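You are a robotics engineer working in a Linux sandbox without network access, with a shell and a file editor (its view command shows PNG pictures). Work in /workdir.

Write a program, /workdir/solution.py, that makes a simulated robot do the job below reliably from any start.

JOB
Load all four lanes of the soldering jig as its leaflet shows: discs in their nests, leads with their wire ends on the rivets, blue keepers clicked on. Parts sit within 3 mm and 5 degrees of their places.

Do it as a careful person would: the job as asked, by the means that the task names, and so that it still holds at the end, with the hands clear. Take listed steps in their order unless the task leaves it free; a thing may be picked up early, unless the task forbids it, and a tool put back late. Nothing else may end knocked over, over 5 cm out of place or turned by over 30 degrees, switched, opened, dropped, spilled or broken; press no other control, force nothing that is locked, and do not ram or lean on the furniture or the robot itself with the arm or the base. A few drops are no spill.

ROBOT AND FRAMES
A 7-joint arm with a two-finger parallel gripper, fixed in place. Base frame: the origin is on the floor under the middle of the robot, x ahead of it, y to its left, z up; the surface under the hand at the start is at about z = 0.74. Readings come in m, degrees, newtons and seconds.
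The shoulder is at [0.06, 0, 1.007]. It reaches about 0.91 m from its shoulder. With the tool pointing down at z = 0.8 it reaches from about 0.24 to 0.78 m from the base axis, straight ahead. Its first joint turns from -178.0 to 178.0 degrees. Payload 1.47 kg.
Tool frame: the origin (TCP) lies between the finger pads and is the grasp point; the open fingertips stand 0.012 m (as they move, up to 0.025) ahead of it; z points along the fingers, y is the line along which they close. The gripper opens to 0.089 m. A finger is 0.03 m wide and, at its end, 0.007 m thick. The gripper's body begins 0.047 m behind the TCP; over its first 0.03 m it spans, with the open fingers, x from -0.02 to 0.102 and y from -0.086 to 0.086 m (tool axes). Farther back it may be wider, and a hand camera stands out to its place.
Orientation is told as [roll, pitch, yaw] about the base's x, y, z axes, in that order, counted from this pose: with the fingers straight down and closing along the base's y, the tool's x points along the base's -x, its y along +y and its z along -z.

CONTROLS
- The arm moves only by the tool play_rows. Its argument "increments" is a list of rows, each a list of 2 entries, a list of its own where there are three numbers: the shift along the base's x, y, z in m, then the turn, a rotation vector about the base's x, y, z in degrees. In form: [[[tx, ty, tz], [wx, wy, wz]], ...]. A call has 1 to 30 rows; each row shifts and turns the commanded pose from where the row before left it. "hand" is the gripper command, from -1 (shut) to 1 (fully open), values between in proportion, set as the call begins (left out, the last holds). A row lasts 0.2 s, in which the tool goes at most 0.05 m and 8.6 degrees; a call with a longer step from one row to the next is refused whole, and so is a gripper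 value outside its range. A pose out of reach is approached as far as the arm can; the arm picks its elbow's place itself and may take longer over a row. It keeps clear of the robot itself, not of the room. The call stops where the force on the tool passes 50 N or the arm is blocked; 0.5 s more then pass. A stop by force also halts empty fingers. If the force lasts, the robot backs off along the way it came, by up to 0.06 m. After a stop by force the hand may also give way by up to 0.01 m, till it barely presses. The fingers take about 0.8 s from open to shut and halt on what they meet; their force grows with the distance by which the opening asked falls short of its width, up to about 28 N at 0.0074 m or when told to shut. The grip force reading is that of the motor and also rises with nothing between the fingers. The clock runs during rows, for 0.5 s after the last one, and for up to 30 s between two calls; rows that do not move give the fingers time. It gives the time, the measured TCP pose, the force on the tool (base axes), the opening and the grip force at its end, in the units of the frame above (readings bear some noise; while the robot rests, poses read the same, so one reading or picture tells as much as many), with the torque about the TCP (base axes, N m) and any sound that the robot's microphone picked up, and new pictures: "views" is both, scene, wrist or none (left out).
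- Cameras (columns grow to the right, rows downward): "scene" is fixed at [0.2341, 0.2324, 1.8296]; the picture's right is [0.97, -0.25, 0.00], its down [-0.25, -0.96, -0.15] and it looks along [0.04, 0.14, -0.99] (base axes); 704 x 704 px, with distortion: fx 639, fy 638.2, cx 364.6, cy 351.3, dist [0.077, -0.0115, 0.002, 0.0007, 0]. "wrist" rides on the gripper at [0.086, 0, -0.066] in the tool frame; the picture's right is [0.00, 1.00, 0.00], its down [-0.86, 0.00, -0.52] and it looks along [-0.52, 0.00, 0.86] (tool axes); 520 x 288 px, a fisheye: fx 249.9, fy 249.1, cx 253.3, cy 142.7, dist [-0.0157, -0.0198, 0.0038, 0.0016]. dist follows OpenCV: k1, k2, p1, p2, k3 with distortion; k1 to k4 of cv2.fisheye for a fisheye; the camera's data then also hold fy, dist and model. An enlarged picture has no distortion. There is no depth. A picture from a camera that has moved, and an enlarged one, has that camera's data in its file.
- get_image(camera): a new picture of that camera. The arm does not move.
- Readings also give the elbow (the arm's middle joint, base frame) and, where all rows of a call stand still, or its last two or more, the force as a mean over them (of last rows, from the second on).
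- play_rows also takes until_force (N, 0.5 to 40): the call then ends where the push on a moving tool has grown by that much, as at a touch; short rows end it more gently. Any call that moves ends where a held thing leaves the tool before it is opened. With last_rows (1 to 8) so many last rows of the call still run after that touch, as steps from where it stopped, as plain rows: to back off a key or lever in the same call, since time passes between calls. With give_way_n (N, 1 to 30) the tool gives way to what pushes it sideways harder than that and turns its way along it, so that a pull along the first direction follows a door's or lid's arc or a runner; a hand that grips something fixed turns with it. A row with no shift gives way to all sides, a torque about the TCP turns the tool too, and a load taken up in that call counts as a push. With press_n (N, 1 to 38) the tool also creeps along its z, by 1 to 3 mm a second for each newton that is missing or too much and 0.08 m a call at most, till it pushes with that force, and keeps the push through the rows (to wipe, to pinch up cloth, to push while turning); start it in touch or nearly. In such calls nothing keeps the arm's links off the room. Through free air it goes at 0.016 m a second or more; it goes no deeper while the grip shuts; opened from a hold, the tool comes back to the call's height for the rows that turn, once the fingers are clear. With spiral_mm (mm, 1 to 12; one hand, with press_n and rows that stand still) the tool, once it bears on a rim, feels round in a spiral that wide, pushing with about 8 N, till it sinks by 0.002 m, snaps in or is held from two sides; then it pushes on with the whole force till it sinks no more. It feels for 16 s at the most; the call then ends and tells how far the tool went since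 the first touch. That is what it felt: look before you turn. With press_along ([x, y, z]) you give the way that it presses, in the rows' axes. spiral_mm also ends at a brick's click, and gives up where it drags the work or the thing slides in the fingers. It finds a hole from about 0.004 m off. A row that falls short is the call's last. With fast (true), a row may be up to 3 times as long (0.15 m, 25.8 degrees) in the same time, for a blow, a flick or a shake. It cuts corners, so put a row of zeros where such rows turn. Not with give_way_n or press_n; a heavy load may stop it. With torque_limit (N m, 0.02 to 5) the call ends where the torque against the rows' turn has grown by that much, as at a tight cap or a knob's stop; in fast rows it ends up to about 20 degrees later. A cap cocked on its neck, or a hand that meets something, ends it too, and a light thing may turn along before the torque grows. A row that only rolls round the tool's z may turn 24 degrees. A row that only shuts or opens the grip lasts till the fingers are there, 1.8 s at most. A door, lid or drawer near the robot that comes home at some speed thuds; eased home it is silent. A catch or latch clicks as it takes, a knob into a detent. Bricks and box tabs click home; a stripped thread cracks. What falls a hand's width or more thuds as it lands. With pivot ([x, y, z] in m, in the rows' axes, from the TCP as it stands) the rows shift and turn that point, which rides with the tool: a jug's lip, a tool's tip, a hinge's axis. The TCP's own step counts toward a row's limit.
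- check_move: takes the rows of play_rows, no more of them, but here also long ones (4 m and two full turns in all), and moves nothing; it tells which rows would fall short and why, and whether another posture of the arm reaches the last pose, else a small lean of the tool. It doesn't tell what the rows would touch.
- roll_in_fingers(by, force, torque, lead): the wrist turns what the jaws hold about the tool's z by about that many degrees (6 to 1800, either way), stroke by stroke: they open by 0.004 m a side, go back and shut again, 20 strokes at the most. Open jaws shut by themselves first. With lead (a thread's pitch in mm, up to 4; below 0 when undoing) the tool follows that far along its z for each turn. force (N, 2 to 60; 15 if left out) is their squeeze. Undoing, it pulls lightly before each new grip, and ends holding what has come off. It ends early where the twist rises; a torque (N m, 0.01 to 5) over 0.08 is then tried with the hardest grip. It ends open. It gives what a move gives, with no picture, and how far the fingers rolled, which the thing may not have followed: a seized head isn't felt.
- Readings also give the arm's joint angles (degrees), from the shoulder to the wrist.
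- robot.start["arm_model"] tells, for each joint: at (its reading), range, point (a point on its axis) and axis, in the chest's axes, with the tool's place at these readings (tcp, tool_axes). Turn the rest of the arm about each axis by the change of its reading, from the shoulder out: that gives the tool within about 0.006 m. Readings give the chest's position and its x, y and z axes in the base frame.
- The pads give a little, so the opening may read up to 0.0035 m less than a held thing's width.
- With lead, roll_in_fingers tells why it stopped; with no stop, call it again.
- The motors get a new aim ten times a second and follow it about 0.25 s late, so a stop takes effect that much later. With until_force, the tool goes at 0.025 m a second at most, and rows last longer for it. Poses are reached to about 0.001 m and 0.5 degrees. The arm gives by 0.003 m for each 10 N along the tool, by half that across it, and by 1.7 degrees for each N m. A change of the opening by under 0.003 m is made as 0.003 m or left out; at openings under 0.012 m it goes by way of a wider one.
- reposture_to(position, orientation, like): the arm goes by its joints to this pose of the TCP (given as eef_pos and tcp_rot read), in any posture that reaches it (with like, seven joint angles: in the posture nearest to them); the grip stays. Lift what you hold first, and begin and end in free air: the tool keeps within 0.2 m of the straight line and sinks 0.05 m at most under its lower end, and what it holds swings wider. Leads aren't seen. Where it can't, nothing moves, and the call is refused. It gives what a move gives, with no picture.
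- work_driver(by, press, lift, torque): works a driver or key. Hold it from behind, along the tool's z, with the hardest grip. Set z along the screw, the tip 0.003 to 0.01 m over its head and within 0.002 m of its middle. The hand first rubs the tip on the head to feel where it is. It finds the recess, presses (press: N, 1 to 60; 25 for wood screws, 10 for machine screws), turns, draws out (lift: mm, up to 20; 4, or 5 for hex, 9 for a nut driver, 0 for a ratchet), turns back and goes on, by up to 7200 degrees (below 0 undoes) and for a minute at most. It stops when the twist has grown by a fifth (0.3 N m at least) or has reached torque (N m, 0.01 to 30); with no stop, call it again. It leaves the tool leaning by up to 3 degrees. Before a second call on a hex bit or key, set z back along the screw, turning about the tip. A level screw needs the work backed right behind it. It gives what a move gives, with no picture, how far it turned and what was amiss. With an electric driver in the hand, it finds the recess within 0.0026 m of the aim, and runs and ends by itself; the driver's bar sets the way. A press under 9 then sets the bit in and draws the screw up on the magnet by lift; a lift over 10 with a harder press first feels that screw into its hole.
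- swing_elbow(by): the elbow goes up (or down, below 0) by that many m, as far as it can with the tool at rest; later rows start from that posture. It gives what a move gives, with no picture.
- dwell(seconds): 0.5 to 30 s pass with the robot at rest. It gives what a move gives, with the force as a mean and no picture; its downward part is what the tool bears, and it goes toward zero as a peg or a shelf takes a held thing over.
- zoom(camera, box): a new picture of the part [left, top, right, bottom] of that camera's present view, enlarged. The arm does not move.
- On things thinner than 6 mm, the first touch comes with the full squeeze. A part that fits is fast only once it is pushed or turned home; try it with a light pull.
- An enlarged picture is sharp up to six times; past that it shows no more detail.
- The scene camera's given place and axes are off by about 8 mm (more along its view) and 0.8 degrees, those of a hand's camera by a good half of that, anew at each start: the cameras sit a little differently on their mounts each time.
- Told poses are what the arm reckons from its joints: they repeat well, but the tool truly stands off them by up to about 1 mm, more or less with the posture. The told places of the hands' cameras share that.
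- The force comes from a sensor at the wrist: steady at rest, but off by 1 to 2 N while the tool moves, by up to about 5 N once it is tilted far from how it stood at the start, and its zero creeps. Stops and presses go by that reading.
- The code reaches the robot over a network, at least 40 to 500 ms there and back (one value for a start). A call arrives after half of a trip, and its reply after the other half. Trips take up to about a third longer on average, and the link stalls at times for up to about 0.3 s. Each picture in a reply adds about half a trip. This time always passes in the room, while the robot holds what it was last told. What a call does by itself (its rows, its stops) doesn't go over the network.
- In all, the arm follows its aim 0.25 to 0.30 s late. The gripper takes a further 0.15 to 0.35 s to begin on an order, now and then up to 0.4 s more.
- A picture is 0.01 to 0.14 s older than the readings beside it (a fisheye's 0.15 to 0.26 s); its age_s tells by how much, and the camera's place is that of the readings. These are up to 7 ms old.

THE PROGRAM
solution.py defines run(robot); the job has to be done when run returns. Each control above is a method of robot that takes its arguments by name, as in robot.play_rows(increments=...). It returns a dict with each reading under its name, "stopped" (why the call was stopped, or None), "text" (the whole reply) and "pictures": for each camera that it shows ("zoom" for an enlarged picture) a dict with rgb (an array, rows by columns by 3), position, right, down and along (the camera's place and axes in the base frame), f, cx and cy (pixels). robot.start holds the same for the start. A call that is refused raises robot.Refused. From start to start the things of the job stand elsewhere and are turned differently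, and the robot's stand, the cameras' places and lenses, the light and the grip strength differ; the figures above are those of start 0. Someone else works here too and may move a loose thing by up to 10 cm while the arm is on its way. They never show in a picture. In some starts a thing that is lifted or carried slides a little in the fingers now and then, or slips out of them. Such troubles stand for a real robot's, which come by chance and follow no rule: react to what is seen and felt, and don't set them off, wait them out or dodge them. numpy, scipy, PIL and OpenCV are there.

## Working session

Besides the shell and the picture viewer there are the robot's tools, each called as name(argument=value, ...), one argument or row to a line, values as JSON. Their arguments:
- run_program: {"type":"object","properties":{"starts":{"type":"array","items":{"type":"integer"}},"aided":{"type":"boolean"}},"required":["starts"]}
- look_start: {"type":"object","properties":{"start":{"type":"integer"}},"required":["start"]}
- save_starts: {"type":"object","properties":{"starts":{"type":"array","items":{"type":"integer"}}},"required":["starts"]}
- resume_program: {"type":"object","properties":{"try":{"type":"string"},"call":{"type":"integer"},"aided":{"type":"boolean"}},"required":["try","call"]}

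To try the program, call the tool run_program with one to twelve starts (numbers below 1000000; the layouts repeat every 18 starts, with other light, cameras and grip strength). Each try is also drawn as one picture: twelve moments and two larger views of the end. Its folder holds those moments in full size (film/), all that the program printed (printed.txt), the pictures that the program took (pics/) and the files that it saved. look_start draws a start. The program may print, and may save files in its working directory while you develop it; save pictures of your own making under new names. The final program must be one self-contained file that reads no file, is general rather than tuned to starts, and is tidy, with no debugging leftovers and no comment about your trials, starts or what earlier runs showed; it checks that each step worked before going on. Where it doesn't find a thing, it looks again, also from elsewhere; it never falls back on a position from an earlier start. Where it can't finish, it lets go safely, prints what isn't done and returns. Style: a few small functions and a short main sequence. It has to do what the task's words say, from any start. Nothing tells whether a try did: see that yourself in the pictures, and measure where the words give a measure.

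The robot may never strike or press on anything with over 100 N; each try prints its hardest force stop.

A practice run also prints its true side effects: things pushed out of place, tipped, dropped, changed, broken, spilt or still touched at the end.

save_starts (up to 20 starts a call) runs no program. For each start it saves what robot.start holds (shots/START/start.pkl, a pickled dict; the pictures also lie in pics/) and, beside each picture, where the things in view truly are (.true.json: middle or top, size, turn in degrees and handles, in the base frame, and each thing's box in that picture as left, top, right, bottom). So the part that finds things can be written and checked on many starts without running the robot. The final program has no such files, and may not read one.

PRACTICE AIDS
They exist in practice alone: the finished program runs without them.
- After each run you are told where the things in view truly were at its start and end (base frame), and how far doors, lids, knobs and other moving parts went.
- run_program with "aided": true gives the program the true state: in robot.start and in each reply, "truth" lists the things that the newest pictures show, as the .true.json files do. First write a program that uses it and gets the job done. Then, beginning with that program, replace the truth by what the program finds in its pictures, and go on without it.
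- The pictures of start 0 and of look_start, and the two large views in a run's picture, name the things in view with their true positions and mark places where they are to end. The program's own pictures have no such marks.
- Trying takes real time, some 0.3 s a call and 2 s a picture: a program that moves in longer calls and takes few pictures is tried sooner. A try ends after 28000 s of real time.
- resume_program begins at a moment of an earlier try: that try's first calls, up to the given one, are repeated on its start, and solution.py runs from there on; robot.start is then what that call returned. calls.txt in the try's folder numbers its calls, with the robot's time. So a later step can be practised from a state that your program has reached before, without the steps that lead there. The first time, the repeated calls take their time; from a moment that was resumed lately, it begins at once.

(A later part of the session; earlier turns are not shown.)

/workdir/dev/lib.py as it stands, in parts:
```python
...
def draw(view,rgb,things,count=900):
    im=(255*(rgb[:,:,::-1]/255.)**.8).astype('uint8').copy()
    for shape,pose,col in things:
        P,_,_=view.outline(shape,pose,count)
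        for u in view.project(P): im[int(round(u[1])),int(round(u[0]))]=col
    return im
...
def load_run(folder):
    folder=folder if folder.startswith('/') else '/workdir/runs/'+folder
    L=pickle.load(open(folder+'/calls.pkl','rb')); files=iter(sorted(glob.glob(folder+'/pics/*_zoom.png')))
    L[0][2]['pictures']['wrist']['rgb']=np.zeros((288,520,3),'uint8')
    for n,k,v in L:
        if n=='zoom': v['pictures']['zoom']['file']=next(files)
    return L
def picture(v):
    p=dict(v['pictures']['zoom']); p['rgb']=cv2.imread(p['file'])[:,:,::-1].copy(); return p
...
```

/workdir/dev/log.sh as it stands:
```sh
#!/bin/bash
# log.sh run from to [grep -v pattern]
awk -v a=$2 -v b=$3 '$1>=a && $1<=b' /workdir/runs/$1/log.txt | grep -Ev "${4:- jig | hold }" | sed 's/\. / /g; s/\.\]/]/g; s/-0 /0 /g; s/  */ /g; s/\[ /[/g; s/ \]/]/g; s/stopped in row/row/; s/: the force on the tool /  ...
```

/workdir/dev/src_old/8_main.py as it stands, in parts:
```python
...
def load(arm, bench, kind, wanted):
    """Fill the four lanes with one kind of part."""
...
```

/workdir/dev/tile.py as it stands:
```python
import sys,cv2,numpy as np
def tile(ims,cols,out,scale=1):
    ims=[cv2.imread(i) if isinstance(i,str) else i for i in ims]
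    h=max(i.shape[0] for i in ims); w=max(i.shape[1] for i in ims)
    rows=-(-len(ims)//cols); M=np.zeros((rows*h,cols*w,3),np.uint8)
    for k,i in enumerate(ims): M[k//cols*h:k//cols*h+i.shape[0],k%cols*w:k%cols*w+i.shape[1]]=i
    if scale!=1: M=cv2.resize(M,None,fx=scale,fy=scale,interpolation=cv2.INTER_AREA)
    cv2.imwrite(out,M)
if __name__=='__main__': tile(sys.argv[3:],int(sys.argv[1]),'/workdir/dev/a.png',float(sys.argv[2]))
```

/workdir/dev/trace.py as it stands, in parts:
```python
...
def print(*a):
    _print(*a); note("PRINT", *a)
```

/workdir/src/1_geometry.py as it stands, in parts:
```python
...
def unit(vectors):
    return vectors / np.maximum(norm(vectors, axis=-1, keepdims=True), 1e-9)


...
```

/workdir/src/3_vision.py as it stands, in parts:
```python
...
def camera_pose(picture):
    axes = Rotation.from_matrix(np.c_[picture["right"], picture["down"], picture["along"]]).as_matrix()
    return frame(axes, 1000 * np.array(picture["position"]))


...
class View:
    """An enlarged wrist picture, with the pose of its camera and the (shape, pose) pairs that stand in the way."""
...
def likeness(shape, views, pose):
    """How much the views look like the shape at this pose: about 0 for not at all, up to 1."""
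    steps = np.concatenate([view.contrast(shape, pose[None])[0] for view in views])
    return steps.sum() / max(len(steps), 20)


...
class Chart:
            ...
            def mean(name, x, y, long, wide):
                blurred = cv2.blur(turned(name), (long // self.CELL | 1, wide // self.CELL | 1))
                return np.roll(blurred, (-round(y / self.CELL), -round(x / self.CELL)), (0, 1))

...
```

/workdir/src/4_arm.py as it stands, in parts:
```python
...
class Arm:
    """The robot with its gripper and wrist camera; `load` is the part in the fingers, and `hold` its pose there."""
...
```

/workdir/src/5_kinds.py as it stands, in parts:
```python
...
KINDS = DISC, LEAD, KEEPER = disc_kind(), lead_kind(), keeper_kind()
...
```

run_program(
  starts=[0,2,5,7,9,11,14,17],
)

```text
start 0: the program ran to its end; ended at 892 s after 593 calls; force stops 0; side effects: none; picture: runs/016_start0/film.png
truly, at the start (base frame, m): black holder disc middle [0.526, 0.209, 0.751], turned 67.0 degrees; straight holder lead middle [0.176, 0.591, 0.766], turned -42.0 degrees; black holder disc middle [0.74, 0.362, 0.751], turned -137.0 degrees; straight holder lead middle [0.138, 0.669, 0.747], turned -54.0 degrees; black holder disc middle [0.665, 0.253, 0.751], turned 74.0 degrees; straight holder lead middle [0.239, 0.535, 0.766], turned -42.0 degrees; black holder disc middle [0.452, 0.179, 0.751], turned -72.0 degrees; straight holder lead middle [0.441, 0.484, 0.755], turned -130.0 degrees; blue keeper middle [0.686, 0.389, 0.747], turned -43.0 degrees; blue keeper middle [0.578, 0.244, 0.747], turned -45.0 degrees; blue keeper middle [0.458, 0.254, 0.747], turned 61.0 degrees; blue keeper middle [0.641, 0.317, 0.747], turned -54.0 degrees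; lead rest middle [0.199, 0.522, 0.754], turned -42.0 degrees
truly, at the end (base frame, m): black holder disc middle [0.554, 0.451, 0.773], turned -134.0 degrees; straight holder lead middle [0.366, 0.411, 0.77], turned -45.0 degrees; black holder disc middle [0.443, 0.561, 0.773], turned -135.0 degrees; straight holder lead middle [0.403, 0.374, 0.77], turned -45.0 degrees; black holder disc middle [0.48, 0.525, 0.773], turned -135.0 degrees; straight holder lead middle [0.33, 0.448, 0.77], turned -45.0 degrees; black holder disc middle [0.517, 0.488, 0.773], turned -134.0 degrees; straight holder lead middle [0.439, 0.337, 0.77], turned -45.0 degrees; blue keeper middle [0.455, 0.425, 0.785], turned 135.0 degrees; blue keeper middle [0.418, 0.462, 0.785], turned 135.0 degrees; blue keeper middle [0.491, 0.388, 0.785], turned 135.0 degrees; blue keeper middle [0.381, 0.499, 0.785], turned 135.0 degrees
Setback: the fingers met something on their way to the keeper.
Setback: the fingers met something on their way to the keeper.
Setback: the fingers met something on their way to the keeper.
Setback: the fingers met something on their way to the keeper.
Setback: the fingers met something on their way to the keeper.
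All four lanes are loaded.
sim 892 cpu 124 calls 594 pics 126

start 2: the program ran to its end; ended at 800 s after 446 calls; force stops 0; side effects: none; picture: runs/016_start2/film.png
truly, at the start (base frame, m): black holder disc middle [0.713, 0.261, 0.751], turned -62.0 degrees; straight holder lead middle [0.14, 0.551, 0.747], turned 136.0 degrees; black holder disc middle [0.49, 0.038, 0.751], turned 68.0 degrees; straight holder lead middle [0.203, 0.508, 0.766], turned -45.0 degrees; black holder disc middle [0.65, 0.242, 0.751], turned -86.0 degrees; straight holder lead middle [0.232, 0.478, 0.766], turned -45.0 degrees; black holder disc middle [0.346, 0.104, 0.751], turned 67.0 degrees; straight holder lead middle [0.33, 0.424, 0.757], turned 151.0 degrees; blue keeper middle [0.553, 0.098, 0.747], turned 162.0 degrees; blue keeper middle [0.462, 0.081, 0.747], turned 63.0 degrees; blue keeper middle [0.278, 0.164, 0.747], turned 48.0 degrees; blue keeper middle [0.442, 0.157, 0.747], turned 151.0 degrees; lead rest middle [0.193, 0.468, 0.754], turned -45.0 degrees; leaflet middle [0.557, 0.632, 0.873], turned -47.0 degrees
truly, at the end (base frame, m): black holder disc middle [0.444, 0.491, 0.773], turned -135.0 degrees; straight holder lead middle [0.14, 0.551, 0.747], turned 136.0 degrees; black holder disc middle [0.481, 0.454, 0.773], turned -135.0 degrees; straight holder lead middle [0.441, 0.266, 0.77], turned -45.0 degrees; black holder disc middle [0.517, 0.417, 0.773], turned -135.0 degrees; straight holder lead middle [0.366, 0.34, 0.77], turned -45.0 degrees; black holder disc middle [0.554, 0.381, 0.773], turned -136.0 degrees; straight holder lead middle [0.33, 0.376, 0.77], turned -45.0 degrees; blue keeper middle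 [0.553, 0.098, 0.747], turned 162.0 degrees; blue keeper middle [0.462, 0.081, 0.747], turned 63.0 degrees; blue keeper middle [0.526, 0.243, 0.747], turned -143.0 degrees; blue keeper middle [0.442, 0.157, 0.747], turned 151.0 degrees; lead rest middle [0.193, 0.468, 0.754], turned -45.0 degrees; yellow tray middle [-0.06, 0.626, 0.755], turned -45.0 degrees; folded teal t-shirt middle [0.078, 0.896, 0.769], turned -44.0 degrees; folded teal t-shirt middle [0.081, 0.903, 0.749], turned -46.0 degrees
Setback: the lead did not go into its place.
Setback: the lead slipped out of the fingers.
Setback: the lead slipped out of the fingers.
Setback: no lead can be taken to a lane.
Setback: the lead is not where it was.
Setback: the lead is not where it was.
Setback: the lead is not where it was.
Setback: the lead is not where it was.
Setback: the lead is not where it was.
Setback: the lead is not where it was.
Setback: the lead is not where it was.
Not loaded: 1 lead(s), 4 keeper(s).
sim 800 cpu 173 calls 447 pics 114

start 5: the program ran to its end; ended at 1077 s after 664 calls; force stops 0; side effects: none; picture: runs/016_start5/film.png
truly, at the start (base frame, m): black holder disc middle [0.237, 0.203, 0.751], turned -162.0 degrees; straight holder lead middle [0.471, 0.704, 0.755], turned -92.0 degrees; black holder disc middle [0.394, 0.13, 0.751], turned -147.0 degrees; straight holder lead middle [0.463, 0.625, 0.766], turned -105.0 degrees; black holder disc middle [0.427, 0.067, 0.751], turned 96.0 degrees; straight holder lead middle [0.452, 0.584, 0.766], turned -105.0 degrees; black holder disc middle [0.718, 0.104, 0.751], turned -109.0 degrees; straight holder lead middle [0.437, 0.386, 0.757], turned 8.0 degrees; blue keeper middle [0.61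, 0.133, 0.747], turned -63.0 degrees; blue keeper middle [0.51, 0.224, 0.747], turned 165.0 degrees; blue keeper middle [0.49, 0.136, 0.747], turned -55.0 degrees; blue keeper middle [0.324, 0.119, 0.747], turned -120.0 degrees
truly, at the end (base frame, m): black holder disc middle [0.561, 0.381, 0.773], turned 179.0 degrees; straight holder lead middle [0.4, 0.329, 0.77], turned -90.0 degrees; black holder disc middle [0.561, 0.329, 0.773], turned 180.0 degrees; straight holder lead middle [0.399, 0.381, 0.77], turned -90.0 degrees; black holder disc middle [0.561, 0.433, 0.773], turned 180.0 degrees; straight holder lead middle [0.399, 0.277, 0.77], turned -90.0 degrees; black holder disc middle [0.561, 0.277, 0.773], turned 178.0 degrees; straight holder lead middle [0.4, 0.433, 0.77], turned -90.0 degrees; blue keeper middle [0.472, 0.433, 0.785], turned 90.0 degrees; blue keeper middle [0.472, 0.277, 0.785], turned 91.0 degrees; blue keeper middle [0.472, 0.381, 0.785], turned 90.0 degrees; blue keeper middle [0.472, 0.329, 0.785], turned 90.0 degrees
Setback: the lead has turned in the fingers.
Setback: there is no free way for the arm.
Setback: there is no free way for the arm.
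Setback: the lead has slid too far in the fingers.
Setback: the keeper did not go into its place.
All four lanes are loaded.
sim 1076 cpu 187 calls 665 pics 135

start 7: the program ran to its end; ended at 1005 s after 622 calls; force stops 0; side effects: none; picture: runs/016_start7/film.png
truly, at the start (base frame, m): black holder disc middle [0.564, -0.187, 0.751], turned -140.0 degrees; straight holder lead middle [0.378, 0.248, 0.766], turned -89.0 degrees; black holder disc middle [0.687, -0.281, 0.751], turned -55.0 degrees; straight holder lead middle [0.379, 0.206, 0.766], turned -89.0 degrees; black holder disc middle [0.379, -0.318, 0.751], turned -35.0 degrees; straight holder lead middle [0.38, 0.164, 0.766], turned -89.0 degrees; black holder disc middle [0.455, -0.287, 0.751], turned -143.0 degrees; straight holder lead middle [0.371, 0.0, 0.757], turned -23.0 degrees; blue keeper middle [0.462, -0.215, 0.747], turned 158.0 degrees; blue keeper middle [0.243, -0.239, 0.747], turned 69.0 degrees; blue keeper middle [0.53, -0.256, 0.747], turned 111.0 degrees; blue keeper middle [0.373, -0.235, 0.747], turned -135.0 degrees; leaflet middle [0.746, 0.041, 0.873], turned -89.0 degrees; lead rest middle [0.344, 0.184, 0.754], turned -89.0 degrees
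truly, at the end (base frame, m): black holder disc middle [0.561, -0.07, 0.773], turned -180.0 degrees; straight holder lead middle [0.4, -0.07, 0.77], turned -90.0 degrees; black holder disc middle [0.56, -0.123, 0.773], turned -180.0 degrees; straight holder lead middle [0.4, -0.123, 0.77], turned -90.0 degrees; black holder disc middle [0.561, -0.019, 0.773], turned 180.0 degrees; straight holder lead middle [0.399, -0.019, 0.77], turned -90.0 degrees; black holder disc middle [0.56, 0.033, 0.773], turned -180.0 degrees; straight holder lead middle [0.399, 0.033, 0.77], turned -90.0 degrees; blue keeper middle [0.472, -0.019, 0.785], turned 90.0 degrees; blue keeper middle [0.472, -0.071, 0.785], turned 90.0 degrees; blue keeper middle [0.472, 0.033, 0.785], turned 90.0 degrees; blue keeper middle [0.472, -0.123, 0.785], turned 90.0 degrees
Setback: the fingers did not shut squarely on the disc.
Setback: the lead did not go into its place.
Setback: the lead did not go into its place.
All four lanes are loaded.
sim 1005 cpu 131 calls 623 pics 119

start 9: the program ran to its end; ended at 759 s after 519 calls; force stops 0; side effects: none; picture: runs/016_start9/film.png
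truly, at the start (base frame, m): black holder disc middle [0.588, 0.231, 0.751], turned -67.0 degrees; straight holder lead middle [0.395, 0.471, 0.765], turned -23.0 degrees; black holder disc middle [0.574, 0.296, 0.751], turned -128.0 degrees; straight holder lead middle [0.145, 0.657, 0.747], turned 138.0 degrees; black holder disc middle [0.673, 0.37, 0.751], turned 117.0 degrees; straight holder lead middle [0.227, 0.531, 0.766], turned -40.0 degrees; black holder disc middle [0.626, 0.341, 0.751], turned 62.0 degrees; straight holder lead middle [0.259, 0.504, 0.766], turned -40.0 degrees; blue keeper middle [0.455, 0.261, 0.747], turned -143.0 degrees; blue keeper middle [0.679, 0.293, 0.747], turned 11.0 degrees; blue keeper middle [0.44, 0.156, 0.747], turned -180.0 degrees; blue keeper middle [0.484, 0.215, 0.747], turned -30.0 degrees; lead rest middle [0.189, 0.518, 0.754], turned -40.0 degrees
truly, at the end (base frame, m): black holder disc middle [0.48, 0.525, 0.773], turned -135.0 degrees; straight holder lead middle [0.33, 0.448, 0.77], turned -45.0 degrees; black holder disc middle [0.553, 0.451, 0.773], turned -135.0 degrees; straight holder lead middle [0.44, 0.337, 0.77], turned -45.0 degrees; black holder disc middle [0.444, 0.56, 0.773], turned -135.0 degrees; straight holder lead middle [0.366, 0.411, 0.77], turned -45.0 degrees; black holder disc middle [0.517, 0.488, 0.773], turned -135.0 degrees; straight holder lead middle [0.403, 0.374, 0.77], turned -45.0 degrees; blue keeper middle [0.491, 0.388, 0.785], turned 135.0 degrees; blue keeper middle [0.381, 0.499, 0.785], turned 135.0 degrees; blue keeper middle [0.418, 0.462, 0.785], turned 135.0 degrees; blue keeper middle [0.455, 0.425, 0.785], turned 135.0 degrees
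All four lanes are loaded.
sim 758 cpu 88 calls 519 pics 102

start 11: the program ran to its end; ended at 1053 s after 613 calls; force stops 0; side effects: none; picture: runs/016_start11/film.png
truly, at the start (base frame, m): black holder disc middle [0.603, 0.407, 0.751], turned 5.0 degrees; straight holder lead middle [0.134, 0.676, 0.766], turned -64.0 degrees; black holder disc middle [0.644, 0.361, 0.751], turned 116.0 degrees; straight holder lead middle [0.153, 0.638, 0.766], turned -64.0 degrees; black holder disc middle [0.47, 0.227, 0.751], turned 119.0 degrees; straight holder lead middle [0.172, 0.601, 0.766], turned -64.0 degrees; black holder disc middle [0.456, 0.562, 0.751], turned -48.0 degrees; straight holder lead middle [0.284, 0.508, 0.757], turned -39.0 degrees; blue keeper middle [0.433, 0.289, 0.747], turned -143.0 degrees; blue keeper middle [0.378, 0.223, 0.747], turned 24.0 degrees; blue keeper middle [0.399, 0.137, 0.747], turned -168.0 degrees; blue keeper middle [0.499, 0.324, 0.747], turned -87.0 degrees; lead rest middle [0.131, 0.604, 0.754], turned -64.0 degrees; yellow tray middle [-0.131, 0.697, 0.755], turned -45.0 degrees
truly, at the end (base frame, m): black holder disc middle [0.446, 0.488, 0.773], turned -134.0 degrees; straight holder lead middle [0.333, 0.374, 0.77], turned -45.0 degrees; black holder disc middle [0.374, 0.562, 0.773], turned -136.0 degrees; straight holder lead middle [0.296, 0.411, 0.77], turned -45.0 degrees; black holder disc middle [0.484, 0.451, 0.773], turned -133.0 degrees; straight holder lead middle [0.369, 0.337, 0.77], turned -45.0 degrees; black holder disc middle [0.409, 0.525, 0.773], turned -135.0 degrees; straight holder lead middle [0.259, 0.448, 0.77], turned -45.0 degrees; blue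 keeper middle [0.31, 0.499, 0.785], turned 135.0 degrees; blue keeper middle [0.421, 0.388, 0.785], turned 135.0 degrees; blue keeper middle [0.384, 0.425, 0.785], turned 135.0 degrees; blue keeper middle [0.347, 0.462, 0.785], turned 135.0 degrees
Setback: the disc does not sit in its place.
Setback: the disc has slid too far in the fingers.
Setback: the disc did not go into its place.
Setback: the disc is not where it was.
All four lanes are loaded.
sim 1052 cpu 213 calls 614 pics 135

start 14: the program ran to its end; ended at 813 s after 564 calls; force stops 0; side effects: none; picture: runs/016_start14/film.png
truly, at the start (base frame, m): black holder disc middle [0.399, 0.057, 0.751], turned 65.0 degrees; straight holder lead middle [0.147, 0.57, 0.766], turned -44.0 degrees; black holder disc middle [0.724, 0.376, 0.751], turned -5.0 degrees; straight holder lead middle [0.106, 0.654, 0.747], turned -48.0 degrees; black holder disc middle [0.615, 0.407, 0.751], turned 108.0 degrees; straight holder lead middle [0.208, 0.512, 0.766], turned -44.0 degrees; black holder disc middle [0.531, 0.291, 0.751], turned 19.0 degrees; straight holder lead middle [0.238, 0.482, 0.766], turned -44.0 degrees; blue keeper middle [0.367, 0.107, 0.747], turned 100.0 degrees; blue keeper middle [0.414, 0.202, 0.747], turned 146.0 degrees; blue keeper middle [0.611, 0.252, 0.747], turned -157.0 degrees; blue keeper middle [0.476, 0.246, 0.747], turned -46.0 degrees
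truly, at the end (base frame, m): black holder disc middle [0.446, 0.489, 0.773], turned -134.0 degrees; straight holder lead middle [0.368, 0.339, 0.77], turned -45.0 degrees; black holder disc middle [0.519, 0.416, 0.773], turned -134.0 degrees; straight holder lead middle [0.331, 0.375, 0.77], turned -45.0 degrees; black holder disc middle [0.408, 0.526, 0.773], turned -134.0 degrees; straight holder lead middle [0.405, 0.302, 0.77], turned -45.0 degrees; black holder disc middle [0.482, 0.452, 0.773], turned -136.0 degrees; straight holder lead middle [0.294, 0.412, 0.77], turned -45.0 degrees; blue keeper middle [0.456, 0.353, 0.785], turned 135.0 degrees; blue keeper middle [0.419, 0.39, 0.785], turned 135.0 degrees; blue keeper middle [0.383, 0.426, 0.785], turned 134.0 degrees; blue keeper middle [0.346, 0.463, 0.785], turned 135.0 degrees
Setback: the fingers did not shut squarely on the disc.
Setback: the lead did not go into its place.
All four lanes are loaded.
sim 812 cpu 115 calls 565 pics 109

start 17: the program ran to its end; ended at 827 s after 492 calls; force stops 0; side effects: none; picture: runs/016_start17/film.png
truly, at the start (base frame, m): black holder disc middle [0.561, 0.232, 0.751], turned -65.0 degrees; straight holder lead middle [0.131, 0.743, 0.747], turned -58.0 degrees; black holder disc middle [0.495, 0.351, 0.751], turned 150.0 degrees; straight holder lead middle [0.195, 0.632, 0.766], turned -43.0 degrees; black holder disc middle [0.413, 0.257, 0.751], turned -120.0 degrees; straight holder lead middle [0.226, 0.603, 0.766], turned -43.0 degrees; black holder disc middle [0.604, 0.307, 0.751], turned 53.0 degrees; straight holder lead middle [0.257, 0.575, 0.766], turned -43.0 degrees; blue keeper middle [0.417,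 0.169, 0.747], turned 10.0 degrees; blue keeper middle [0.6, 0.382, 0.747], turned 87.0 degrees; blue keeper middle [0.486, 0.24, 0.747], turned 56.0 degrees; blue keeper middle [0.47, 0.155, 0.747], turned -127.0 degrees; lead rest middle [0.187, 0.592, 0.754], turned -43.0 degrees
truly, at the end (base frame, m): black holder disc middle [0.444, 0.632, 0.773], turned -135.0 degrees; straight holder lead middle [0.441, 0.408, 0.77], turned -45.0 degrees; black holder disc middle [0.554, 0.521, 0.773], turned -136.0 degrees; straight holder lead middle [0.329, 0.518, 0.77], turned -45.0 degrees; black holder disc middle [0.518, 0.559, 0.773], turned -135.0 degrees; straight holder lead middle [0.403, 0.444, 0.77], turned -45.0 degrees; black holder disc middle [0.481, 0.595, 0.773], turned -135.0 degrees; straight holder lead middle [0.367, 0.481, 0.77], turned -45.0 degrees; blue keeper middle [0.455, 0.496, 0.785], turned 135.0 degrees; blue keeper middle [0.381, 0.569, 0.785], turned 135.0 degrees; blue keeper middle [0.491, 0.459, 0.785], turned 135.0 degrees; blue keeper middle [0.418, 0.532, 0.785], turned 135.0 degrees
Setback: the keeper slipped out of the fingers.
All four lanes are loaded.
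sim 826 cpu 84 calls 493 pics 99
```

```bash
cd /workdir && ls runs/016_start2 | head -20; grep -h "touch\|press " runs/016_*/log.txt | awk '{printf "%s %s %s| ", $2,$3,$NF} NR%8==0{print ""}' | cut -c1-200; echo; cat > dev/ctx.sh <<'E'
#!/bin/bash
# ctx.sh run pattern before [exclude]
grep -Ev "${4:- jig | hold | stock }" /workdir/runs/$1/log.txt | grep -B$3 -E "$2" | sed 's/\. / /g; s/\.\]/]/g; s/-0 /0 /g; s/  */ /g; s/\[ /[/g; s/ \]/]/g; s/stopped in row/row/; s/: the force on the tool / F /; s/play_rows//; s/ None$//; s/PRINT Setback:/!!/; s/.until_force.: /uf/' | cut -c1-140
E
chmod +x dev/ctx.sh; dev/ctx.sh 016_start0 PRINT.Set 3
```

```text
bench_024.pkl
bench_141.pkl
bench_187.pkl
bench_210.pkl
bench_283.pkl
bench_299.pkl
bench_360.pkl
bench_376.pkl
bench_392.pkl
bench_408.pkl
bench_424.pkl
bench_440.pkl
calls.pkl
calls.txt
film
film.png
locs.pkl
log.txt
pics
printed.txt
touch 0.2 0.8]| press -1.3 snap| touch -0.7 0.4]| press -0.9 snap| touch -0.2 0.6]| press -1.6 snap| touch -0.1 1.0]| press -1.3 snap| 
touch 0.9 1.4]| press -0.5 snap| touch -0.9 1.1]| press -1.1 snap| touch 0.4 1.3]| press -1.4 snap| touch -0.5 1.3]| press -0.7 snap| 
touch 1.8 1.2]| press 0.4 snap| touch 1.3 0.8]| press -0.2 snap| touch 2.1 1.0]| press 0.2 snap| touch 1.6 0.2]| press 0.1 snap| 
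touch 0.9 1.4]| press -0.3 snap| touch 0.7 1.3]| press -0.8 snap| touch 0.1 1.1]| press -1.3 snap| touch 0.8 1.2]| press -0.8 snap| 
touch 1.2 0.8]| press -0.6 snap| touch 1.4 0.4]| press -0.2 snap| touch 1.3 0.7]| press -0.0 snap| touch -0.1 -0.4]| press -0.3 snap| 
touch 0.7 0.4]| press -0.4 snap| touch 0.7 0.5]| press -0.7 snap| touch 0.7 0.4]| press -0.8 snap| touch 0.6 0.2]| press -1.0 snap| 
touch 0.2 0.6]| press -1.3 snap| touch 0.3 0.3]| press -1.2 snap| touch 0.2 0.6]| press -1.1 snap| touch -0.2 0.4]| press -1.3 snap| 

 582.7 examine #386 keeper [0 -1.1 -0.9] [-0.2 0 0] like 0.61
 582.7 MOVE keeper c0.0 o14 lane None pick [478 0 0 -61] put [541 0 -62 0] from [-120 -138 6] to [-43 -161]
 589.6 call 390  {uf4} row 5 F [0.4691, 0.2478, 0.7783] [0.1, -0.1, 0.7]
 589.6 !! the fingers met something on their way to the keeper.
--
 613.5 examine #406 keeper [0 -0.8 -1.5] [-0.1 0 0] like 0.66
 613.5 MOVE keeper c0.0 o14 lane None pick [635 0 0 -160] put [541 0 -62 0] from [73 -147 6] to [-43 -161]
 620.5 call 410  {uf4} row 5 F [0.5766, 0.3696, 0.7776] [0.2, 0.0, -0.2]
 620.5 !! the fingers met something on their way to the keeper.
--
 644.8 examine #426 keeper [0 -0.8 -0.4] [-0.1 0 0] like 0.69
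 644.8 MOVE keeper c0.3 o14 lane None pick [479 0 0 -61] put [515 0 -62 0] from [-119 -138 6] to [-74 -183]
 652.4 call 430  {uf4} row 5 F [0.4699, 0.2472, 0.7776] [0.7, -0.3, -0.3]
 652.4 !! the fingers met something on their way to the keeper.
--
 758.6 examine #500 keeper [0 -1 -0.3] [-0.1 0 0] like 0.69
 758.6 MOVE keeper c0.0 o14 lane None pick [478 0 0 -60] put [491 0 -62 0] from [-120 -137 6] to [-98 -176]
 765.6 call 504  {uf4} row 5 F [0.4685, 0.2493, 0.7785] [0.2, 0.4, 0.7]
 765.6 !! the fingers met something on their way to the keeper.
--
 786.6 examine #520 keeper [0 -1.1 -0.3] [-0.3 0 0] like 0.69
 786.6 MOVE keeper c0.3 o14 lane None pick [479 0 0 -60] put [515 0 -62 0] from [-120 -137 6] to [-82 -209]
 794.4 call 524  {uf4} row 5 F [0.4694, 0.2494, 0.7782] [0.1, 0.2, -0.2]
 794.4 !! the fingers met something on their way to the keeper.
```

```bash
cd /workdir && dev/log.sh 016_start2 200 620 " jig | hold "
```

```text
 204.4 steady [-0.6 -0.5 -0.8] [0 0 -0.5] 0.61 slid [-0.7 -0.4 -1] [0.2 0.1 -0.6] 0.61
 208.6 call 122  {uf3} row 5 F [0.5598, 0.3849, 0.8018] [0.6, -0.4, 0.1]
 218.7 examine #131 disc [-0.7 0.3 0.5] [-0.2 -0.7 -0.5] like 0.70
 218.7 seat [-0.2 0.7 0.5] [-0.1 -0.7 -0.5]
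 230.0 stock ['d0.52', 'd0.54', 'd0.52', 'd0.53']
 230.0 stock ['l0.53', 'l0.56', 'l0.55', 'l0.53', 'k0.48', 'k0.49', 'k0.47', 'k0.46']
 230.0 SURVEY #140 DDDDllllkkkk
 248.8 examine #146 lead [0.1 0.5 0.1] [0 0.1 0] like 0.60
 248.8 MOVE lead c0.1 o14 lane -78 pick [479 0 0 -27] put [432 0 0 11] from [-182 219 26] to [-185 -78]
 259.0 picked w 9.3 [0.1 0 0.1] [0 0.1 0]
 262.7 steady [0 -0.7 0] [0 0 0.1] 0.54 slid [-3.3 -1 -2] [0 0.9 0.2] 0.52
 265.9 call 156  {uf3} row 4 F [0.4177, 0.2426, 0.802] [-0.5, 0.3, 0.2]
 268.8 call 158  {uf3} row 4 F [0.4151, 0.242, 0.8016] [0.1, -0.3, -0.1]
 271.8 call 160  {uf3} row 4 F [0.4183, 0.2436, 0.8013] [-0.2, 0.1, -0.5]
 274.8 call 162  {uf3} row 4 F [0.4145, 0.2409, 0.8007] [-0.3, 0.2, 0.1]
 277.9 call 164  {uf3} row 4 F [0.4184, 0.2442, 0.7996] [0.0, 0.1, -0.3]
 281.1 call 166  {uf3} row 4 F [0.4142, 0.2405, 0.7998] [0.2, 0.4, -0.1]
 284.4 call 168  {uf3} row 5 F [0.4195, 0.2453, 0.7993] [-0.2, 0.4, 0.5]
 287.7 call 170  {uf3} row 5 F [0.414, 0.239, 0.7985] [-0.4, 0.1, 1.1]
 290.9 call 172  {uf3} row 4 F [0.4204, 0.2465, 0.7991] [0.3, 0.2, 0.8]
 290.9 PRINT Setback: the lead did not go into its place.
 297.0 call 174  {uf3} row 8 F [0.5851, 0.2343, 0.7698] [-0.2, 0.5, 1.2]
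 310.6 stock ['d0.52', 'd0.54', 'd0.52', 'd0.55']
 310.6 stock ['l0.57', 'l0.55', 'l0.50', 'l0.68', 'k0.49', 'k0.48', 'k0.47', 'k0.47']
 310.6 SURVEY #186 DDDDllllkkkk
 330.3 examine #192 lead [-0.3 -0.4 0.7] [0 0.1 0.2] like 0.56
 330.3 MOVE lead c0.1 o14 lane -78 pick [499 0 0 -31] put [432 0 0 11] from [-182 261 25] to [-185 -78]
 341.7 PRINT Setback: the lead slipped out of the fingers.
 342.4 call 199  {} row 1: the held thing left th [0.1795, 0.484, 0.8085] [-0.3, 0.0, 0.4]
 352.9 stock ['d0.52', 'd0.55', 'd0.54', 'd0.54']
 352.9 stock ['l0.57', 'l0.54', 'l0.54', 'l0.69', 'k0.49', 'k0.47', 'k0.47', 'k0.48']
 352.9 SURVEY #209 DDDDllllkkkk
 372.2 examine #215 lead [0.6 -0.8 -0.8] [0 0.1 0.2] like 0.70
 372.2 MOVE lead c0.1 o14 lane 26 pick [576 0 2 0] put [425 0 0 -3] from [-67 -173 11] to [-184 26]
 382.3 picked w 9.3 [0 0 0.1] [0.1 0.1 0.1]
 385.9 steady [0 -1 -0] [0 0 0.2] 0.46 slid [0.5 -1.1 3.4] [0 3.2 0.2] 0.49
 389.9 call 225  {uf3} row 5 F [0.3437, 0.3168, 0.7916] [0.1, 0.3, 0.5]
 399.4 examine #234 lead [-0.8 0.9 0] [0 0.1 -0.1] like 0.42
 399.4 seat [-0.5 0.5 0] [0 0.1 -0.1]
 408.6 examine #240 lead [0.9 -0.6 1.9] [0 0.3 0.2] like 0.62
 408.6 MOVE lead c0.3 o14 lane -78 pick [487 0 0 -32] put [417 0 0 11] from [-180 260 26] to [-185 -78]
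 417.8 picked w 9.3 [0.1 0 0.2] [-0.1 0.1 -0.1]
 421.6 steady [0 -0.7 0] [0 0 0] 0.59 slid [-2.8 -0.6 -1.7] [0 1.1 0] 0.55
 425.4 call 250  {uf3} row 5 F [0.4067, 0.2323, 0.792] [-0.2, 0.4, 1.9]
 434.8 examine #259 lead [0.3 0.6 1.3] [0 0.6 0.1] like 0.42
 434.8 seat [0.6 0.3 0.1] [0 0.6 0.1]
 445.6 examine #265 lead [0.3 0.2 1] [0 -0.5 -0.2] like 0.71
 445.6 MOVE lead c1.4 o14 lane -26 pick [581 0 3 -176] put [381 0 0 4] from [69 143 11] to [-185 -26]
 455.2 picked w 9.3 [0.3 0 -0.1] [0.2 0 0.1]
 461.2 call 272  {} row 27: the held thing left t [0.3596, 0.2753, 0.8399] [0.0, 0.1, 0.5]
 461.2 PRINT Setback: the lead slipped out of the fingers.
 473.7 stock ['d0.54', 'd0.48', 'd0.54', 'd0.49', 'l0.43', 'l0.41']
 473.7 stock ['l0.52', 'l0.53', 'k0.49', 'k0.46', 'k0.46', 'k0.48']
 473.7 SURVEY #282 DDDDLLllkkkk
 491.1 examine #288 lead [0.8 0 -1.3] [180 0.1 -0.1] like 0.48
 491.1 PRINT Setback: no lead can be taken to a lane.
 504.7 stock ['d0.52', 'd0.47', 'd0.52', 'd0.49', 'l0.44', 'l0.40']
 504.7 stock ['l0.54', 'l0.51', 'k0.49', 'k0.49', 'k0.48', 'k0.47']
 504.7 SURVEY #298 DDDDLLllkkkk
 522.5 examine #304 lead [0.9 -0.3 0] [0 0.5 0] like 0.59
 522.5 MOVE lead c0.1 o14 lane 78 pick [448 0 0 -35] put [431 0 0 -10] from [-143 14 39] to [-185 77]
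 533.0 picked w 9.6 [-0.1 0 0] [-0.1 -0.2 -0.1]
 537.0 steady [0 -0.7 0] [0 0 0.1] 0.33 slid [-3.8 -0.7 -2.7] [0 0.3 0] 0.36
 540.8 call 314  {uf3} row 5 F [0.3072, 0.3536, 0.7937] [0.0, 0.1, 1.1]
 550.3 examine #323 lead [-0.5 0.1 0.2] [0 -0.2 0] like 0.45
 550.3 seat [-0.7 -0.1 0.5] [0 -0.2 0]
 558.6 examine #329 keeper [-7.3 2.4 -0.6] [-0.2 2.8 -2] like 0.61
 558.6 MOVE keeper c2.2 o13 lane None pick [266 0 0 -169] put [531 0 0 10] from [-260 -24 6] to [-31 -166]
 572.4 picked w 20.8 [0 0 0.1] [0 0.1 0.2]
 580.6 steady [-0.7 -2.1 -0.7] [0.7 0 0] 0.63 slid [-2.3 -3.9 -0.7] [0.9 -1.2 0.8] 0.61
 584.5 call 340  {uf3} row 5 F [0.5324, 0.2456, 0.7727] [0.2, 0.0, 0.6]
 597.6 examine #349 lead none
 597.6 PRINT Setback: the lead is not where it was.
 611.6 stock ['d0.46', 'd0.49', 'd0.53', 'd0.50', 'l0.46', 'l0.44', 'l0.44']
 611.6 stock ['l0.52', 'k0.49', 'k0.48', 'k0.47', 'k0.47']
 611.6 SURVEY #359 DDDDLLLlkkkk
```

```bash
cd /workdir && cat >> dev/lib.py <<'E'
KN={k.name:k for k in KINDS}
_runs={}
def loc_case(run,entry):
    """views of a recorded locate call"""
    if run not in _runs: _runs[run]=load_run(run)
    L=_runs[run]; views=[]
    class R: start=L[0][2]
    a=Arm(R)
    for call,camera,covers in entry['views']:
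        p=picture(L[call][2]); w=next(1000*L[i][2]['width'] for i in range(call,-1,-1) if 'width' in L[i][2])
        v=View(p,camera_pose(p)@inv(a.told_mount),a.told_mount,w); v.camera=camera; v.rgb=p['rgb']; v.covers+=[(KN[n].shape,q) for n,q in covers]; views.append(v)
    return views
def locs(run): return pickle.load(open(f'/workdir/runs/{run}/locs.pkl','rb'))
def show_loc(run,call,extra=()):
    e=[e for e in locs(run) if e['call']==call][-1]; V=loc_case(run,e); k=KN[e['kind']]
    T=[(k.shape,p,(0,255,255)) for p in e['exp']]+([(k.shape,e['pose'],(0,255,0))] if e['pose'] is not None else [])
    print(run,call,k.name,'exp',[round(likeness(k.shape,V,p),2) for p in e['exp']],'found',None if e['pose'] is None else round(likeness(k.shape,V,e['pose']),2))
    return [draw(v,v.rgb,T,500) for v in V]
E
python3 - <<'E'
exec(open('/workdir/dev/lib.py').read())
tile(show_loc('016_start2',349)+show_loc('016_start2',288),2,'/workdir/dev/a.png',.75)
E
dev/ctx.sh 016_start7 "did not go" 11 | cut -c1-90; dev/ctx.sh 016_start14 "did not go" 11| cut -c1-90
```

```text
016_start2 349 lead exp [np.float32(0.36)] found None
016_start2 288 lead exp [np.float32(0.41)] found 0.48
 441.3 picked w 9.3 [-0.2 0 0.2] [-0.1 0 -0.3]
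 444.7 steady [0 -0.4 0] [0 0 -0.2] 0.38 slid [-5.6 -0.1 -4.8] [0 -3 -0.5] 0.48
 448.3 call 278  {uf3} row 5 F [0.3749, -0.0188, 0.7988] [0.7, 0.3, -0.3]
 451.3 call 280  {uf3} row 5 F [0.3731, -0.0189, 0.7988] [1.0, 0.4, -0.2]
 454.2 call 282  {uf3} row 4 F [0.3757, -0.0182, 0.8015] [0.0, 0.2, -1.1]
 457.1 call 284  {uf3} row 4 F [0.3715, -0.0184, 0.7995] [0.2, 0.1, -0.9]
 460.4 call 286  {uf3} row 5 F [0.3777, -0.019, 0.7984] [0.6, 0.6, -0.3]
 463.6 call 288  {uf3} row 5 F [0.3705, -0.019, 0.7986] [0.0, 0.2, -0.6]
 466.8 call 290  {uf3} row 5 F [0.3785, -0.0188, 0.7985] [-0.1, 0.4, 0.6]
 470.0 call 292  {uf3} row 4 F [0.3694, -0.0185, 0.7997] [0.4, 0.2, -1.0]
 473.3 call 294  {uf3} row 5 F [0.3793, -0.018, 0.7981] [1.9, 0.0, -1.3]
 473.3 !! the lead did not go into its place.
--
 532.9 picked w 9.6 [0.4 0 -0.7] [0.1 0 0]
 537.9 steady [0 -1 0] [0 0 0.1] 0.42 slid [1.6 -1.1 4.2] [0.1 5.7 0.2] 0.31
 541.0 call 327  {uf3} row 3 F [0.368, -0.0185, 0.8017] [0.6, 0.7, -0.7]
 543.8 call 329  {uf3} row 4 F [0.3653, -0.0186, 0.8007] [0.5, 0.7, -1.0]
 546.8 call 331  {uf3} row 4 F [0.3685, -0.0183, 0.7983] [0.4, 0.0, -0.3]
 549.7 call 333  {uf3} row 4 F [0.3642, -0.0186, 0.7993] [0.5, 0.5, -0.6]
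 552.6 call 335  {uf3} row 4 F [0.3697, -0.0183, 0.7988] [0.0, 0.3, -0.3]
 555.7 call 337  {uf3} row 4 F [0.3629, -0.0181, 0.7991] [0.0, -0.4, 0.3]
 558.9 call 339  {uf3} row 4 F [0.3711, -0.0188, 0.7984] [0.6, 0.5, -0.7]
 562.0 call 341  {uf3} row 4 F [0.3621, -0.0185, 0.7983] [0.5, -1.8, 0.6]
 565.2 call 343  {uf3} row 5 F [0.3718, -0.0188, 0.7982] [-0.2, 0.7, 0.5]
 565.2 !! the lead did not go into its place.
 342.9 picked w 9.2 [0 0 -0.1] [-0.1 0.1 0]
 345.9 steady [0 -1 -0] [0 0 0.2] 0.46 slid [-2.4 -1 -0.7] [0 0.8 0.2] 0.55
 348.5 call 234  {uf3} row 4 F [0.3458, 0.316, 0.8001] [0.4, -0.6, 0.0]
 351.0 call 236  {uf3} row 4 F [0.3443, 0.3148, 0.8002] [0.3, -0.8, 0.0]
 353.5 call 238  {uf3} row 4 F [0.3462, 0.3164, 0.7997] [0.3, -0.5, -0.2]
 356.0 call 240  {uf3} row 4 F [0.3434, 0.3138, 0.7993] [0.3, -0.3, 0.5]
 358.6 call 242  {uf3} row 4 F [0.3467, 0.3178, 0.7991] [0.1, -0.5, 0.0]
 361.4 call 244  {uf3} row 4 F [0.342, 0.3125, 0.7982] [0.3, -0.5, -0.2]
 364.2 call 246  {uf3} row 4 F [0.3484, 0.3179, 0.7978] [0.2, -0.2, 0.2]
 367.0 call 248  {uf3} row 4 F [0.3418, 0.3123, 0.7978] [0.3, -0.3, -0.3]
 369.9 call 250  {uf3} row 4 F [0.3485, 0.319, 0.7978] [0.2, -0.9, 0.2]
 369.9 !! the lead did not go into its place.
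```

View /workdir/dev/a.png

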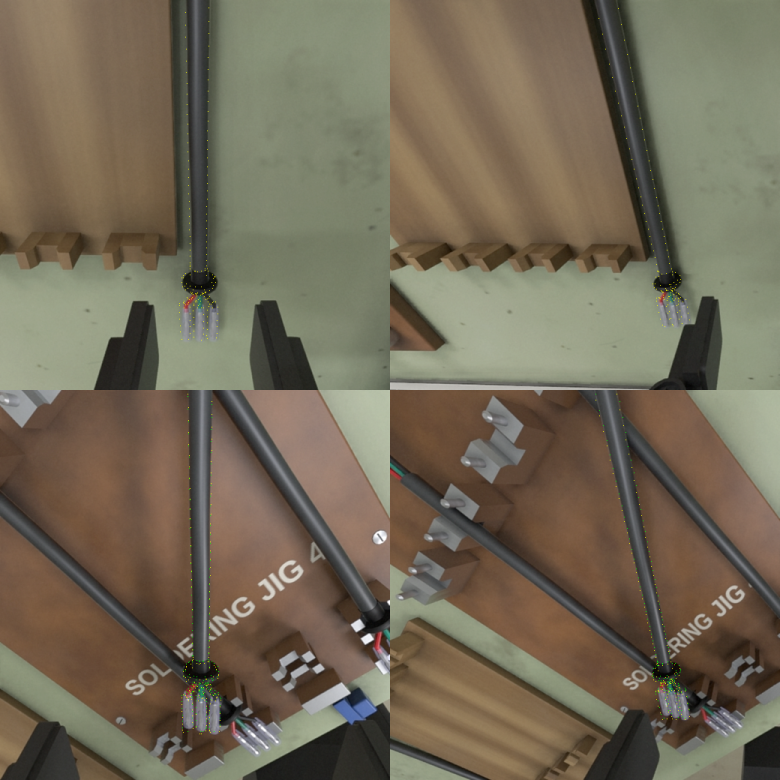

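```bash
cd /workdir && python3 - <<'E'
exec(open('/workdir/dev/lib.py').read())
X=[];Y=[]
for run in ('016_start7','016_start14','016_start2','016_start9'):
    L=[c for c in pickle.load(open(f'runs/{run}/calls.pkl','rb')) if c[0]!='zoom']
    cmd=None; seq=[]
    for n,k,v in L[1:]:
        p=1000*np.array(v['eef_pos'])
        if n=='reposture_to': 
            cmd=1000*np.array(k['position']); seq=[('R',p-cmd,None)]; continue
        if cmd is None: continue
        d=1000*np.sum([r[0] for r in k['increments']],0)
        cmd=cmd+d
        if v['stopped'] or 'press_n' in k: cmd=None; continue
        seq.append(('P',p-cmd,d))
        X.append((seq[-2][0],seq[-2][1],seq[-1][1],d,len(seq),seq[0][1]))
for t in 'RP':
  for lo,hi in ((0,.01),(.01,3),(3,30),(30,2000)):
    S=[x for x in X if x[0]==t and lo<=norm(x[3])<hi]
    if not S: continue
    a=np.array([x[1] for x in S]); b=np.array([x[2] for x in S]); d=np.array([x[3] for x in S]); r=np.array([x[5] for x in S])
    print(t,lo,hi,len(S),'prev sd',a.std(0),'now sd',b.std(0),'slope',(a*b).sum(0)/(a*a).sum(0),'with R err',(r*b).sum(0)/(r*r).sum(0),'along',np.mean((b*unit(d)).sum(1)).round(2), 'resid-of-R',(b-r).std(0))
E
```

```text
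R 0 0.01 4 prev sd [0.27 0.32 0.43] now sd [0.28 0.21 0.32] slope [0.99 0.65 0.74] with R err [0.99 0.65 0.74] along 0.0 resid-of-R [0.05 0.14 0.11]
R 0.01 3 297 prev sd [0.39 0.36 0.38] now sd [0.33 0.31 0.31] slope [0.41 0.33 0.38] with R err [0.41 0.33 0.38] along -0.29 resid-of-R [0.37 0.37 0.36]
R 3 30 47 prev sd [0.29 0.36 0.35] now sd [0.26 0.3  0.26] slope [ 0.17 -0.14  0.17] with R err [ 0.17 -0.14  0.17] along -0.08 resid-of-R [0.37 0.5  0.39]
R 30 2000 49 prev sd [0.37 0.42 0.28] now sd [0.32 0.28 0.29] slope [ 0.22 -0.08 -0.22] with R err [ 0.22 -0.08 -0.22] along -0.03 resid-of-R [0.43 0.54 0.44]
P 0 0.01 189 prev sd [0.33 0.31 0.33] now sd [0.32 0.31 0.31] slope [0.82 0.73 0.75] with R err [0.12 0.07 0.06] along 0.0 resid-of-R [0.44 0.47 0.44]
P 0.01 3 52 prev sd [0.38 0.36 0.35] now sd [0.37 0.33 0.34] slope [0.39 0.3  0.22] with R err [ 0.13  0.01 -0.26] along -0.07 resid-of-R [0.5  0.54 0.48]
P 3 30 233 prev sd [0.33 0.31 0.32] now sd [0.33 0.36 0.38] slope [0.35 0.44 0.24] with R err [ 0.07 -0.16 -0.18] along 0.0 resid-of-R [0.46 0.56 0.54]
P 30 2000 85 prev sd [0.31 0.33 0.34] now sd [0.39 0.35 0.39] slope [0.54 0.04 0.03] with R err [ 0.16  0.01 -0.  ] along 0.01 resid-of-R [0.49 0.53 0.52]
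```

```bash
cd /workdir && python3 - <<'E'
exec(open('/workdir/dev/lib.py').read())
for run,a,b in (('016_start7',324,334),('016_start2',153,163)):
    L=pickle.load(open(f'runs/{run}/calls.pkl','rb')); last=None
    for i in range(a,b):
        n,k,v=L[i]
        if n=='zoom': continue
        p=1000*np.array(v['eef_pos']); d=1000*np.sum([r[0] for r in k['increments']],0)
        print(i,len(k['increments']),'cmd',d,'got',None if last is None else p-last,p,v['tcp_rot'],v['ft_force'],v['ft_torque']); last=p
E
```

```text
324 21 cmd [-231.66 -296.22   20.48] got None [366.4 -19.3 810.2] [-0.1, 0.0, -179.8] [0.7, 0.6, -1.0] [-0.09, 0.09, 0.0]
326 2 cmd [ 0.33  0.84 -3.15] got [ 0.9  0.8 -2.8] [367.3 -18.5 807.4] [-0.1, 0.0, -179.8] [0.6, 0.5, -0.6] [-0.09, 0.09, -0.01]
327 5 cmd [ -0.19   0.04 -19.15] got [ 0.7  0.  -5.7] [368.  -18.5 801.7] [-0.1, 0.0, -179.8] [0.6, 0.7, -0.7] [-0.11, 0.08, -0.01]
328 3 cmd [-2.29  0.08  5.4 ] got [-3.   0.5  5.3] [365. -18. 807.] [0.3, 0.3, 179.8] [0.5, 0.7, -0.5] [-0.11, 0.06, -0.01]
329 5 cmd [  0.36  -0.21 -18.95] got [ 0.3 -0.6 -6.3] [365.3 -18.6 800.7] [0.3, 0.3, 179.7] [0.5, 0.7, -1.0] [-0.11, 0.07, 0.0]
330 3 cmd [2.81 0.19 6.41] got [3.1 0.6 6.8] [368.4 -18.  807.5] [0.2, -0.3, -179.8] [0.5, 0.6, -0.8] [-0.11, 0.07, -0.01]
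331 5 cmd [ -0.14  -0.21 -19.2 ] got [ 0.1 -0.3 -9.2] [368.5 -18.3 798.3] [0.3, -0.2, -179.8] [0.4, 0.0, -0.3] [-0.08, -0.01, 0.01]
332 3 cmd [-3.99 -0.12  8.8 ] got [-4.3  0.4  9.1] [364.2 -17.9 807.4] [-0.1, 0.2, -179.8] [0.5, 0.6, -1.0] [-0.09, 0.07, -0.01]
333 5 cmd [  0.16  -0.26 -19.15] got [ 0.  -0.7 -8.1] [364.2 -18.6 799.3] [-0.1, 0.1, -179.8] [0.5, 0.5, -0.6] [-0.09, 0.06, -0.01]
153 14 cmd [ 208.09 -211.74    3.43] got None [417.2 242.6 811.1] [-0.1, 0.2, -135.0] [-0.3, 0.2, -0.2] [-0.03, -0.05, 0.0]
155 2 cmd [-0.53  0.15 -2.6 ] got [ 0.2  0.1 -2.4] [417.4 242.7 808.7] [-0.1, 0.1, -135.0] [-0.4, 0.4, 0.0] [-0.07, -0.06, 0.01]
156 5 cmd [ -0.31  -0.02 -19.01] got [ 0.3 -0.1 -6.7] [417.7 242.6 802. ] [-0.1, 0.2, -135.0] [-0.5, 0.3, 0.2] [-0.06, -0.08, 0.01]
157 3 cmd [-1.77 -0.78  6.68] got [-2.8 -0.7  6.8] [414.9 241.9 808.8] [-0.1, -0.4, -135.0] [-0.5, 0.0, 0.2] [0.0, -0.07, 0.0]
158 5 cmd [  0.52  -0.04 -19.06] got [ 0.2  0.1 -7.2] [415.1 242.  801.6] [-0.1, -0.4, -135.0] [0.1, -0.3, -0.1] [0.04, 0.0, 0.02]
159 3 cmd [2.53 1.52 7.08] got [3.4 1.6 7.5] [418.5 243.6 809.1] [0.4, 0.1, -135.5] [-0.2, 0.1, -0.2] [-0.01, -0.04, 0.01]
160 5 cmd [ -0.44  -0.04 -19.21] got [-0.2  0.  -7.8] [418.3 243.6 801.3] [0.4, 0.1, -135.5] [-0.2, 0.1, -0.5] [-0.02, -0.03, 0.01]
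161 3 cmd [-3.22 -2.63  7.38] got [-3.6 -2.4  7.6] [414.7 241.2 808.9] [-0.1, 0.1, -135.0] [-0.4, 0.4, -0.4] [-0.05, -0.07, 0.01]
162 5 cmd [  0.19  -0.11 -19.11] got [-0.2 -0.3 -8.2] [414.5 240.9 800.7] [-0.1, 0.1, -135.0] [-0.3, 0.2, 0.1] [-0.03, -0.05, 0.01]
```

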